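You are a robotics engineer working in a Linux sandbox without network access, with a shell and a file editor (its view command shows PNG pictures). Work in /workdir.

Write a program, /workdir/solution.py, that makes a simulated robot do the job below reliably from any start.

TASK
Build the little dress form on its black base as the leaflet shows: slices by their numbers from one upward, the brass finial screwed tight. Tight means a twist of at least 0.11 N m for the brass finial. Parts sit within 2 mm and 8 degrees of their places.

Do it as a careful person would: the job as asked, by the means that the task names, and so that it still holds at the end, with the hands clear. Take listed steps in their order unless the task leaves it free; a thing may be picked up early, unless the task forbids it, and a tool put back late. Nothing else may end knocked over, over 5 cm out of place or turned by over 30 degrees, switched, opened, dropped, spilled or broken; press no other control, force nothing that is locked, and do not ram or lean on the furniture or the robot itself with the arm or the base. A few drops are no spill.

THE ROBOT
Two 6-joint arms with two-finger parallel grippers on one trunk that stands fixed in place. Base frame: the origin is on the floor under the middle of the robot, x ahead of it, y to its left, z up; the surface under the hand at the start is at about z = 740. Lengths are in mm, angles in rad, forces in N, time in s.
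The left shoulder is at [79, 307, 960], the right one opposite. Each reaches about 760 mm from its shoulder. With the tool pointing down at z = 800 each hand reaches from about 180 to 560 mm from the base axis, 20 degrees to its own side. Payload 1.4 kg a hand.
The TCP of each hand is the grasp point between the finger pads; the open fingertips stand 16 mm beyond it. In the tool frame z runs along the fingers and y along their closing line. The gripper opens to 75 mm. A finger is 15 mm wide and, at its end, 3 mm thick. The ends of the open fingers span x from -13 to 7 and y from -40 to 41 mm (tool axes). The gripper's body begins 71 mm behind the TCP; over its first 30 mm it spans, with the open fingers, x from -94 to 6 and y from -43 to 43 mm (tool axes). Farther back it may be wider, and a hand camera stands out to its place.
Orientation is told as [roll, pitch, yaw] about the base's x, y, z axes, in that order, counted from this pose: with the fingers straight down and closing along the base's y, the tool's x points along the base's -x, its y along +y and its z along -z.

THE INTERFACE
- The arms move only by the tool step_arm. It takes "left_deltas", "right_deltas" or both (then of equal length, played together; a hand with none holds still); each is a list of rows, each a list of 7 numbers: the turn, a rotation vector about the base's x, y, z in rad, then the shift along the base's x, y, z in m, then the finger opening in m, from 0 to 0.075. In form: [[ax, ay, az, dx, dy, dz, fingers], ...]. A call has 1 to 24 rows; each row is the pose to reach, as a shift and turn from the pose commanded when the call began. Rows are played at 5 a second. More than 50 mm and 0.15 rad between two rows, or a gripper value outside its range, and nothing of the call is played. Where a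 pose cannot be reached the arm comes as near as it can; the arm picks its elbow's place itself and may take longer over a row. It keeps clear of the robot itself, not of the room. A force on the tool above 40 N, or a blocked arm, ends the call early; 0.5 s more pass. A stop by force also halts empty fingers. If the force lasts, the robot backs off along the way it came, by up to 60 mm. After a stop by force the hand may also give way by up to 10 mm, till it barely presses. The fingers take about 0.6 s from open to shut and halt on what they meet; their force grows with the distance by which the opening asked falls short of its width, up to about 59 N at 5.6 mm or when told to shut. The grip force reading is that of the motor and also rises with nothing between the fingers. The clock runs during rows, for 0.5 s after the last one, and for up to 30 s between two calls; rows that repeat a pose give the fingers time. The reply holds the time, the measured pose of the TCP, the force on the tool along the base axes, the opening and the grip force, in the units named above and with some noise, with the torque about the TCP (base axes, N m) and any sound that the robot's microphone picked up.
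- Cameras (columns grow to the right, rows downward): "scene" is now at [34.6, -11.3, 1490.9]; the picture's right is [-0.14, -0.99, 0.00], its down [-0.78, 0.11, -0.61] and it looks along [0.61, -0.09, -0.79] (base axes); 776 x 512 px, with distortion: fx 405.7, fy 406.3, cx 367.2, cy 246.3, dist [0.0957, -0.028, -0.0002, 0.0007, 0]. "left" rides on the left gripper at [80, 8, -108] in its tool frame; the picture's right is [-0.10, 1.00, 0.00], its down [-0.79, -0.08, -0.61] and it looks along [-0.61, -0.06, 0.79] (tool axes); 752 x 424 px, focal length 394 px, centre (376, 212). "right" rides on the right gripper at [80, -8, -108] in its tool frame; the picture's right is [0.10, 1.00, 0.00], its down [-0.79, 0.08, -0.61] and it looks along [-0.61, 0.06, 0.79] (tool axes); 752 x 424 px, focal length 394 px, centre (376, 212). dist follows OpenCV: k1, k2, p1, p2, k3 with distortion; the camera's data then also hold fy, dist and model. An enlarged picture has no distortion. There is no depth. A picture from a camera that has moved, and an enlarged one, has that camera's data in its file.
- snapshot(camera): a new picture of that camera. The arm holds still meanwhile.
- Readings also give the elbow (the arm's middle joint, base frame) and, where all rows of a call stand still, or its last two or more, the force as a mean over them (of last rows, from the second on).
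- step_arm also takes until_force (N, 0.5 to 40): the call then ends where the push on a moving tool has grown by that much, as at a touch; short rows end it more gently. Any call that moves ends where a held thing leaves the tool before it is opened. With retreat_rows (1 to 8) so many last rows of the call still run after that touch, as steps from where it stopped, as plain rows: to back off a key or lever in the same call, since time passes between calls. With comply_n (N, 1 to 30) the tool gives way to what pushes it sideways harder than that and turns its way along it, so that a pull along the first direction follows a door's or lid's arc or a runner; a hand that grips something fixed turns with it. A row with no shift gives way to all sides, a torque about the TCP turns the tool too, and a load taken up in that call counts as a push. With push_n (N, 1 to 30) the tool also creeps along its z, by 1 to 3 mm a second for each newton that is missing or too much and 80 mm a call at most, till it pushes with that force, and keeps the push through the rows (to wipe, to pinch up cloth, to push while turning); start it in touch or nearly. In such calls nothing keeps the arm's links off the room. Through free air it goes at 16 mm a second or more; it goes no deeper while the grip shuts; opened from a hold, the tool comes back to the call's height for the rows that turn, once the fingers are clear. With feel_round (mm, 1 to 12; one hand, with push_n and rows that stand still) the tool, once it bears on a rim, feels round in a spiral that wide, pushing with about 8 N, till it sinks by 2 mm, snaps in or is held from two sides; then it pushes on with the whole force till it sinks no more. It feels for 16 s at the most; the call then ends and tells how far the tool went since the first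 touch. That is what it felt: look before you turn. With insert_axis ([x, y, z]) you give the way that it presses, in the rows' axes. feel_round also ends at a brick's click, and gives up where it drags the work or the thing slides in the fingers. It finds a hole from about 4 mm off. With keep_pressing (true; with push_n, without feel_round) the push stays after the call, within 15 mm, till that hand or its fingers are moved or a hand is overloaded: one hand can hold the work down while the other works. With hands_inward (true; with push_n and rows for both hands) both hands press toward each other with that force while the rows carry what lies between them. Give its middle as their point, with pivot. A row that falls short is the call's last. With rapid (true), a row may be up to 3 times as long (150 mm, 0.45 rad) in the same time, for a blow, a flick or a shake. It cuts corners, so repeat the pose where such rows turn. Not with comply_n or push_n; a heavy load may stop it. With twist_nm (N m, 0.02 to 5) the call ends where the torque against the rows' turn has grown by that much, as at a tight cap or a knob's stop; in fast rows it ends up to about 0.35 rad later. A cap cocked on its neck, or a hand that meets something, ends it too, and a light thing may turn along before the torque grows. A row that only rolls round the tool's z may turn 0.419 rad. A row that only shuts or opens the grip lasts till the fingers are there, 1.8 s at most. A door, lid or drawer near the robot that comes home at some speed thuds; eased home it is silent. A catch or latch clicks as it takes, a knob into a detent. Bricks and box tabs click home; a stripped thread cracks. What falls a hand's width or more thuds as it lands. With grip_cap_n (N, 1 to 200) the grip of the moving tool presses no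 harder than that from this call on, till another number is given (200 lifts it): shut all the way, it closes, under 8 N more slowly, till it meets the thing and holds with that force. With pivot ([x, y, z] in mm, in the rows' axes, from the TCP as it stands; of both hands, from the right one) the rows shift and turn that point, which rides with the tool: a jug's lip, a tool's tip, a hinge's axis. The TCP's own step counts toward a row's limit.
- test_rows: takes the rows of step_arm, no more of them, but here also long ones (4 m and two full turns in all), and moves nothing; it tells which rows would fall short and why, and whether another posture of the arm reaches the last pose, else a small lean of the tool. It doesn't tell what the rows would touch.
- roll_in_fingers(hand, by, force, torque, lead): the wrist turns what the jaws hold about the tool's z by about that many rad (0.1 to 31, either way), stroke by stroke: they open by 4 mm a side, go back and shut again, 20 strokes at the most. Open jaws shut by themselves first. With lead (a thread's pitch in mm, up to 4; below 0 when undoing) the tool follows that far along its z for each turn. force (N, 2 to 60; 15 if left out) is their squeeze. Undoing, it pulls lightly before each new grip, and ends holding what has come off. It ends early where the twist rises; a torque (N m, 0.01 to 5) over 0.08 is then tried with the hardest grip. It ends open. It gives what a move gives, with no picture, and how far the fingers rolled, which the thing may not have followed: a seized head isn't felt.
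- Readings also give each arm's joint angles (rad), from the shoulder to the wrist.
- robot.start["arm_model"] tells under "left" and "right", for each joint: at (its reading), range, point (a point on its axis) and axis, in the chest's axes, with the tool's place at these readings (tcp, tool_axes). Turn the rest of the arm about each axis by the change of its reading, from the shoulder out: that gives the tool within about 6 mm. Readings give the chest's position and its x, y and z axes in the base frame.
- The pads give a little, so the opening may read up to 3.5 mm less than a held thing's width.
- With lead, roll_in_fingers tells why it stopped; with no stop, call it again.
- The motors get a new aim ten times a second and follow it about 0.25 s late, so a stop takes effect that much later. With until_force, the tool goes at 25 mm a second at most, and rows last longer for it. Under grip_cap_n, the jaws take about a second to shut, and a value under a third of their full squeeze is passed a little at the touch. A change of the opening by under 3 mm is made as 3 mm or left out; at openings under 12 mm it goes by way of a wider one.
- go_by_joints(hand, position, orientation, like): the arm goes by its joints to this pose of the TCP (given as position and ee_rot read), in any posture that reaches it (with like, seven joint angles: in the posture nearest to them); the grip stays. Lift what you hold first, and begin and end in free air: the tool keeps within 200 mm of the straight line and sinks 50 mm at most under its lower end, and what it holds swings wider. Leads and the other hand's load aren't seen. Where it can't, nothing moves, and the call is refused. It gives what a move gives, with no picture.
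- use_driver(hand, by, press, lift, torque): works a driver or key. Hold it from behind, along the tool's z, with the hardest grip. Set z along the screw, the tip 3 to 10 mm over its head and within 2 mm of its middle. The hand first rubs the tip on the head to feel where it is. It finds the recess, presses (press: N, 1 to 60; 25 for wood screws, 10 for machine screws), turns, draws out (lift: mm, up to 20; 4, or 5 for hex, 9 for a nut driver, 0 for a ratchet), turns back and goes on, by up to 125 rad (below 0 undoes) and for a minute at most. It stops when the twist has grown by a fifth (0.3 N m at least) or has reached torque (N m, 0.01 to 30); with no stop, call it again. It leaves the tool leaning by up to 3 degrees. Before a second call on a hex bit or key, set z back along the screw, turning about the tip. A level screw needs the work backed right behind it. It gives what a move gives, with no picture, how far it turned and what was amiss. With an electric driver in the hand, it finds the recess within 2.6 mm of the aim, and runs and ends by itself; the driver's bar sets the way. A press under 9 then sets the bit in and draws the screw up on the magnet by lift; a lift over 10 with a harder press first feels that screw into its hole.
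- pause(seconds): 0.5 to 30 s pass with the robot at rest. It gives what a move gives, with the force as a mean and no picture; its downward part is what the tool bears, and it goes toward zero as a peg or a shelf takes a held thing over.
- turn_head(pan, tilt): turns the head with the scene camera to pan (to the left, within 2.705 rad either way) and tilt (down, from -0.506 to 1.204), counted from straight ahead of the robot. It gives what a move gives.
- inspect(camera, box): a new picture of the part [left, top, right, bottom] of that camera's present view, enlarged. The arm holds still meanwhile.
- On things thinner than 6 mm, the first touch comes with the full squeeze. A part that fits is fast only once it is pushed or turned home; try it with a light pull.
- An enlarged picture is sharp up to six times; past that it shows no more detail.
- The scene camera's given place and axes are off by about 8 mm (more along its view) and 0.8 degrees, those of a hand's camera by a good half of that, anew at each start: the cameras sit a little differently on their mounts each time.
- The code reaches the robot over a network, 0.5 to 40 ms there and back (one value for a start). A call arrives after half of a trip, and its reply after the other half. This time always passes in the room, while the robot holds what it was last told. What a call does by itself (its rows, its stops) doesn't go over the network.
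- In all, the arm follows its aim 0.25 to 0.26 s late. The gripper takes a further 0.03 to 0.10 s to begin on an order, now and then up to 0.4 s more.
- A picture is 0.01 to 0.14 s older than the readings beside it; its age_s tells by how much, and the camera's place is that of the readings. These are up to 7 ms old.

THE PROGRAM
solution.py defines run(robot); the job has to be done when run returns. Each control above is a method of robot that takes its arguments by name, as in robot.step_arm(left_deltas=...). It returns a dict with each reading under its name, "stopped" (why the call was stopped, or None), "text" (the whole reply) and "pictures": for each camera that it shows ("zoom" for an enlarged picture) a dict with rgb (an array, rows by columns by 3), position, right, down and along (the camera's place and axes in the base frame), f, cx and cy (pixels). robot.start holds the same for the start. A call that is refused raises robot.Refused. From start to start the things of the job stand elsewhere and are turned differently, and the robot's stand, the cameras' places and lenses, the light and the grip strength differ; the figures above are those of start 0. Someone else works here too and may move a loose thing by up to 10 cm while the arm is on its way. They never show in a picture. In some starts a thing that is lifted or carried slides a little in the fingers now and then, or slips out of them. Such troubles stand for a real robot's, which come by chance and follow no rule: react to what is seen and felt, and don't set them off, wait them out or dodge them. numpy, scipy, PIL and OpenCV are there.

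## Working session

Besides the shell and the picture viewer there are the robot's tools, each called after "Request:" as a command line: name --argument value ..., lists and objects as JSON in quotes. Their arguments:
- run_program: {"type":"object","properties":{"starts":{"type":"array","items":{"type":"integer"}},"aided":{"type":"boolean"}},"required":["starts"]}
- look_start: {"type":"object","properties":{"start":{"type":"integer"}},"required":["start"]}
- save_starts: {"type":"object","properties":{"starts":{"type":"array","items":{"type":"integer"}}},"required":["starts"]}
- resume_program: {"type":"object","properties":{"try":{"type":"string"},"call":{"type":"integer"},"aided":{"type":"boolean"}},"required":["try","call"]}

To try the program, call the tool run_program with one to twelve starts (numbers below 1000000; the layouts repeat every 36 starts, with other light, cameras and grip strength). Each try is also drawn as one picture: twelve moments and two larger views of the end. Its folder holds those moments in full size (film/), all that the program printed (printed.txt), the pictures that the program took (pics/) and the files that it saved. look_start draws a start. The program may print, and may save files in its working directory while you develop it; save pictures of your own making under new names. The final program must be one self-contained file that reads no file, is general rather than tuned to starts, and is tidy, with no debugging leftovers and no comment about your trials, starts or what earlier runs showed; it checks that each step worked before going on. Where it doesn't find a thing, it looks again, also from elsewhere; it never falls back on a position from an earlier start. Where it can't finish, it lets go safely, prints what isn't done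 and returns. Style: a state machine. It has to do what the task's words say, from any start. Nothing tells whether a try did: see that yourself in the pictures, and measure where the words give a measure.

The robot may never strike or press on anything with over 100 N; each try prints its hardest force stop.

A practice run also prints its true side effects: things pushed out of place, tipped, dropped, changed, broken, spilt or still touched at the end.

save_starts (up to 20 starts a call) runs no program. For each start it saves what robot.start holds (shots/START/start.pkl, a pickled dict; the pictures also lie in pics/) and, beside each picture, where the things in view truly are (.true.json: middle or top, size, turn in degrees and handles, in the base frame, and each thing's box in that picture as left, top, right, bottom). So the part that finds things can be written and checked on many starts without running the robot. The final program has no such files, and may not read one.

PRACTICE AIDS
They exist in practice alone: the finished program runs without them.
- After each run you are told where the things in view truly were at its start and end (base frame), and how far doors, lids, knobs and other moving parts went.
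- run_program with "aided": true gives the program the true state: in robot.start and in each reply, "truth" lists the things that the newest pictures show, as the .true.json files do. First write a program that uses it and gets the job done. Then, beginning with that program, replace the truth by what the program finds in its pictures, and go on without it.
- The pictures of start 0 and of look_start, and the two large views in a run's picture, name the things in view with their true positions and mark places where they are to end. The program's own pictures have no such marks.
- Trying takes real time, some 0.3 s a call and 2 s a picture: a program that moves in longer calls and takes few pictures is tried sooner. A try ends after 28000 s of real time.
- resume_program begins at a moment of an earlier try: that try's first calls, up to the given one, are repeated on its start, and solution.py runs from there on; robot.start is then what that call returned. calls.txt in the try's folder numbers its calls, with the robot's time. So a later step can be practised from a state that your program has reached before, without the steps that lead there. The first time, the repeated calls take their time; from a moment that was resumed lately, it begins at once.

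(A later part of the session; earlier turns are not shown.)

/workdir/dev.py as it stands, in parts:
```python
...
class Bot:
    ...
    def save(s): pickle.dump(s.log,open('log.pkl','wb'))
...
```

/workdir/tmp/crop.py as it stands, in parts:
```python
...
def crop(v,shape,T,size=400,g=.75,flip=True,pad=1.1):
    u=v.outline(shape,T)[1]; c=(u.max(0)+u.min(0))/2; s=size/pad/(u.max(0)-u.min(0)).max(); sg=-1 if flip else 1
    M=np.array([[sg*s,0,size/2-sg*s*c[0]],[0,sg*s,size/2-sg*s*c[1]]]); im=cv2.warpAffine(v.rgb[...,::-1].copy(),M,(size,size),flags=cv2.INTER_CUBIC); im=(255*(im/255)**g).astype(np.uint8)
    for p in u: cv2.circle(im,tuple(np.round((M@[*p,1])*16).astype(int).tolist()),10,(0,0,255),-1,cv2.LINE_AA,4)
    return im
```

Request:
run_program --starts '[34,35,138]'

```text
start 34: the program ran to its end; ended at 1392 s after 965 calls; force stops 0; side effects: none; picture: runs/058_start34/film.png
truly, at the start (base frame, mm): bun foot middle [584.0, -153.0, 754.0], turned -103.0 degrees; turned stem middle [576.0, -238.0, 762.0], turned -7.0 degrees; hem plate middle [504.0, 327.0, 751.0], turned -155.0 degrees; form slice middle [419.0, -329.0, 753.0], turned -116.0 degrees; form slice middle [305.0, -40.0, 753.0], turned 170.0 degrees; form slice middle [316.0, -314.0, 753.0], turned -180.0 degrees; form slice middle [613.0, 177.0, 753.0], turned -82.0 degrees; form slice middle [407.0, -220.0, 753.0], turned 65.0 degrees; form slice middle [456.0, 168.0, 753.0], turned -116.0 degrees; form slice middle [548.0, -348.0, 753.0], turned -127.0 degrees; form slice middle [388.0, 66.0, 753.0], turned -85.0 degrees; form slice middle [312.0, -156.0, 753.0], turned -90.0 degrees; shoulder piece middle [376.0, 347.0, 753.0], turned -160.0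 degrees; form neck middle [355.0, -476.0, 757.0], turned -34.0 degrees; neck disc middle [518.0, 23.0, 744.0], turned 102.0 degrees; brass finial middle [411.0, -454.0, 750.0], turned 40.0 degrees
truly, at the end (base frame, mm): bun foot middle [445.0, -90.0, 773.0], turned -91.0 degrees; turned stem middle [444.0, -90.0, 799.0], turned -90.0 degrees; hem plate middle [444.0, -91.0, 822.0], turned -90.0 degrees; form slice middle [446.0, -91.0, 838.0], turned -91.0 degrees; form slice middle [446.0, -90.0, 856.0], turned -91.0 degrees; form slice middle [446.0, -90.0, 874.0], turned -92.0 degrees; form slice middle [446.0, -90.0, 892.0], turned -92.0 degrees; form slice middle [444.0, -89.0, 910.0], turned -92.0 degrees; form slice middle [443.0, -90.0, 928.0], turned -91.0 degrees; form slice middle [441.0, -89.0, 946.0], turned -91.0 degrees; form slice middle [441.0, -89.0, 964.0], turned -92.0 degrees; form slice middle [442.0, -89.0, 982.0], turned -93.0 degrees; shoulder piece middle [446.0, -89.0, 1000.0], turned -92.0 degrees; form neck middle [445.0, -89.0, 1021.0], turned -93.0 degrees; neck disc middle [445.0, -89.0, 1027.0], turned -165.0 degrees; brass finial middle [445.0, -89.0, 1045.0], turned 133.0 degrees
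Built, with the finial tight; the parts are within 1.2 mm and 3 degrees of their places.

start 35: the program ran to its end; ended at 1763 s after 1181 calls; force stops 0; side effects: none; picture: runs/058_start35/film.png
truly, at the start (base frame, mm): bun foot middle [267.0, 197.0, 754.0], turned -66.0 degrees; turned stem middle [509.0, -159.0, 762.0], turned 41.0 degrees; hem plate middle [531.0, 61.0, 751.0], turned -40.0 degrees; form slice middle [381.0, -298.0, 753.0], turned -90.0 degrees; form slice middle [260.0, 53.0, 753.0], turned -173.0 degrees; form slice middle [256.0, -192.0, 753.0], turned 96.0 degrees; form slice middle [470.0, 355.0, 753.0], turned -90.0 degrees; form slice middle [369.0, -165.0, 753.0], turned -20.0 degrees; form slice middle [364.0, 201.0, 753.0], turned -164.0 degrees; form slice middle [565.0, -299.0, 753.0], turned 74.0 degrees; form slice middle [370.0, 83.0, 753.0], turned -97.0 degrees; form slice middle [241.0, -71.0, 753.0], turned -87.0 degrees; shoulder piece middle [562.0, 235.0, 753.0], turned 127.0 degrees; form neck middle [322.0, -436.0, 757.0], turned 117.0 degrees; neck disc middle [410.0, 448.0, 744.0], turned 8.0 degrees; brass finial middle [311.0, -385.0, 750.0], turned 88.0 degrees
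truly, at the end (base frame, mm): bun foot middle [395.0, -40.0, 773.0], turned -90.0 degrees; turned stem middle [394.0, -40.0, 799.0], turned -90.0 degrees; hem plate middle [394.0, -40.0, 822.0], turned -90.0 degrees; form slice middle [396.0, -41.0, 838.0], turned -89.0 degrees; form slice middle [396.0, -40.0, 856.0], turned -90.0 degrees; form slice middle [396.0, -40.0, 874.0], turned -91.0 degrees; form slice middle [395.0, -40.0, 892.0], turned -92.0 degrees; form slice middle [393.0, -39.0, 910.0], turned -91.0 degrees; form slice middle [393.0, -40.0, 928.0], turned -91.0 degrees; form slice middle [390.0, -40.0, 946.0], turned -89.0 degrees; form slice middle [390.0, -40.0, 964.0], turned -89.0 degrees; form slice middle [392.0, -40.0, 982.0], turned -91.0 degrees; shoulder piece middle [395.0, -40.0, 1000.0], turned -90.0 degrees; form neck middle [394.0, -40.0, 1021.0], turned -90.0 degrees; neck disc middle [395.0, -40.0, 1027.0], turned -1.0 degrees; brass finial middle [394.0, -40.0, 1045.0], turned 153.0 degrees
stem: stopped in row 3 (right hand): the held thing left the tool; the commanded pose is now the measured one
stem: stopped in row 17 (right hand): the held thing left the tool; the commanded pose is now the measured one
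Built, with the finial tight; the parts are within 1.1 mm and 2 degrees of their places.

start 138: the program ran to its end; ended at 1540 s after 1052 calls; force stops 0; side effects: none; picture: runs/058_start138/film.png
truly, at the start (base frame, mm): bun foot middle [279.0, 193.0, 754.0], turned 91.0 degrees; turned stem middle [274.0, -315.0, 762.0], turned -150.0 degrees; hem plate middle [559.0, -83.0, 751.0], turned -38.0 degrees; form slice middle [361.0, -406.0, 753.0], turned -97.0 degrees; form slice middle [279.0, 47.0, 753.0], turned 129.0 degrees; form slice middle [254.0, -421.0, 753.0], turned -94.0 degrees; form slice middle [543.0, 197.0, 753.0], turned 131.0 degrees; form slice middle [399.0, -275.0, 753.0], turned 33.0 degrees; form slice middle [438.0, 182.0, 753.0], turned 1.0 degrees; form slice middle [546.0, -285.0, 753.0], turned -165.0 degrees; form slice middle [510.0, 49.0, 753.0], turned -14.0 degrees; form slice middle [213.0, -209.0, 753.0], turned 106.0 degrees; shoulder piece middle [265.0, 287.0, 753.0], turned -78.0 degrees; form neck middle [555.0, -499.0, 757.0], turned -28.0 degrees; neck disc middle [467.0, 283.0, 744.0], turned 115.0 degrees; brass finial middle [434.0, -507.0, 750.0], turned 44.0 degrees
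truly, at the end (base frame, mm): bun foot middle [395.0, -140.0, 773.0], turned -90.0 degrees; turned stem middle [394.0, -140.0, 799.0], turned -90.0 degrees; hem plate middle [394.0, -140.0, 822.0], turned -90.0 degrees; form slice middle [396.0, -140.0, 838.0], turned -90.0 degrees; form slice middle [396.0, -140.0, 856.0], turned -90.0 degrees; form slice middle [396.0, -140.0, 874.0], turned -91.0 degrees; form slice middle [396.0, -140.0, 892.0], turned -94.0 degrees; form slice middle [394.0, -139.0, 910.0], turned -93.0 degrees; form slice middle [393.0, -139.0, 928.0], turned -93.0 degrees; form slice middle [391.0, -139.0, 946.0], turned -93.0 degrees; form slice middle [391.0, -140.0, 964.0], turned -91.0 degrees; form slice middle [393.0, -139.0, 982.0], turned -93.0 degrees; shoulder piece middle [396.0, -139.0, 1000.0], turned -92.0 degrees; form neck middle [395.0, -139.0, 1021.0], turned -92.0 degrees; neck disc middle [395.0, -139.0, 1027.0], turned 86.0 degrees; brass finial middle [395.0, -139.0, 1045.0], turned 132.0 degrees
Built, with the finial tight; the parts are within 1.3 mm and 3 degrees of their places.
```

```bash
cd /workdir; ls -l --time-style=+%H:%M runs/058*/film.png
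```

```text
-rw-r--r-- 1 agent agent 1518938 00:00 runs/058_start138/film.png
-rw-r--r-- 1 agent agent 1507613 00:00 runs/058_start34/film.png
-rw-r--r-- 1 agent agent 1539948 00:00 runs/058_start35/film.png
```

```bash
cd /workdir; cmp solution.py tmp/final_v7.py && echo same; python3 - <<'EOF'
from PIL import Image
W=Image.new('RGB',(1260,800))
for i,r in enumerate(['056_start31','056_start32','056_start33','058_start34','058_start35','058_start138']):
    m=Image.open(f'runs/{r}/film.png').convert('RGB'); w,h=m.size
    import glob
    f=sorted(glob.glob(f'runs/{r}/film/*.png'))[-1]; m=Image.open(f).convert('RGB').crop((110,0,530,400))
    W.paste(m,(i%3*420,i//3*400))
W.save('tmp/m.png')
EOF
```

```text
same
```

View /workdir/tmp/m.png

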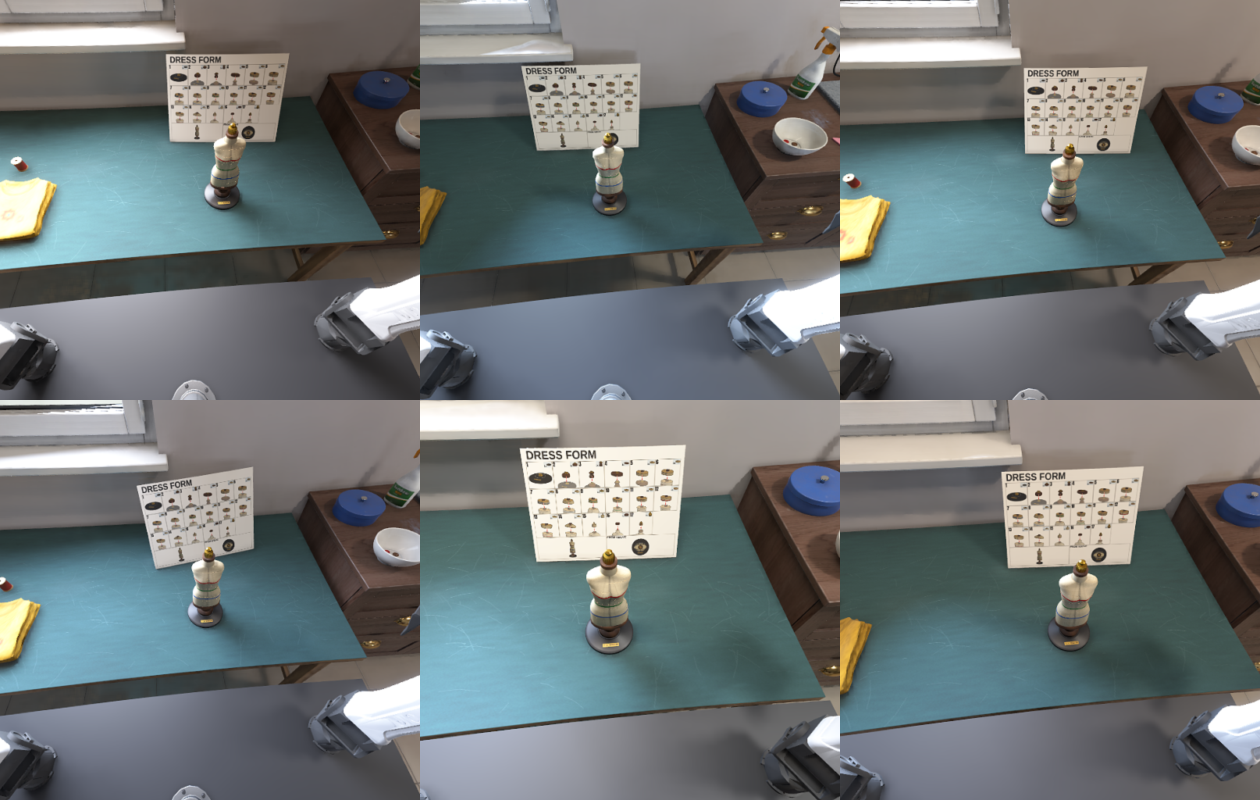

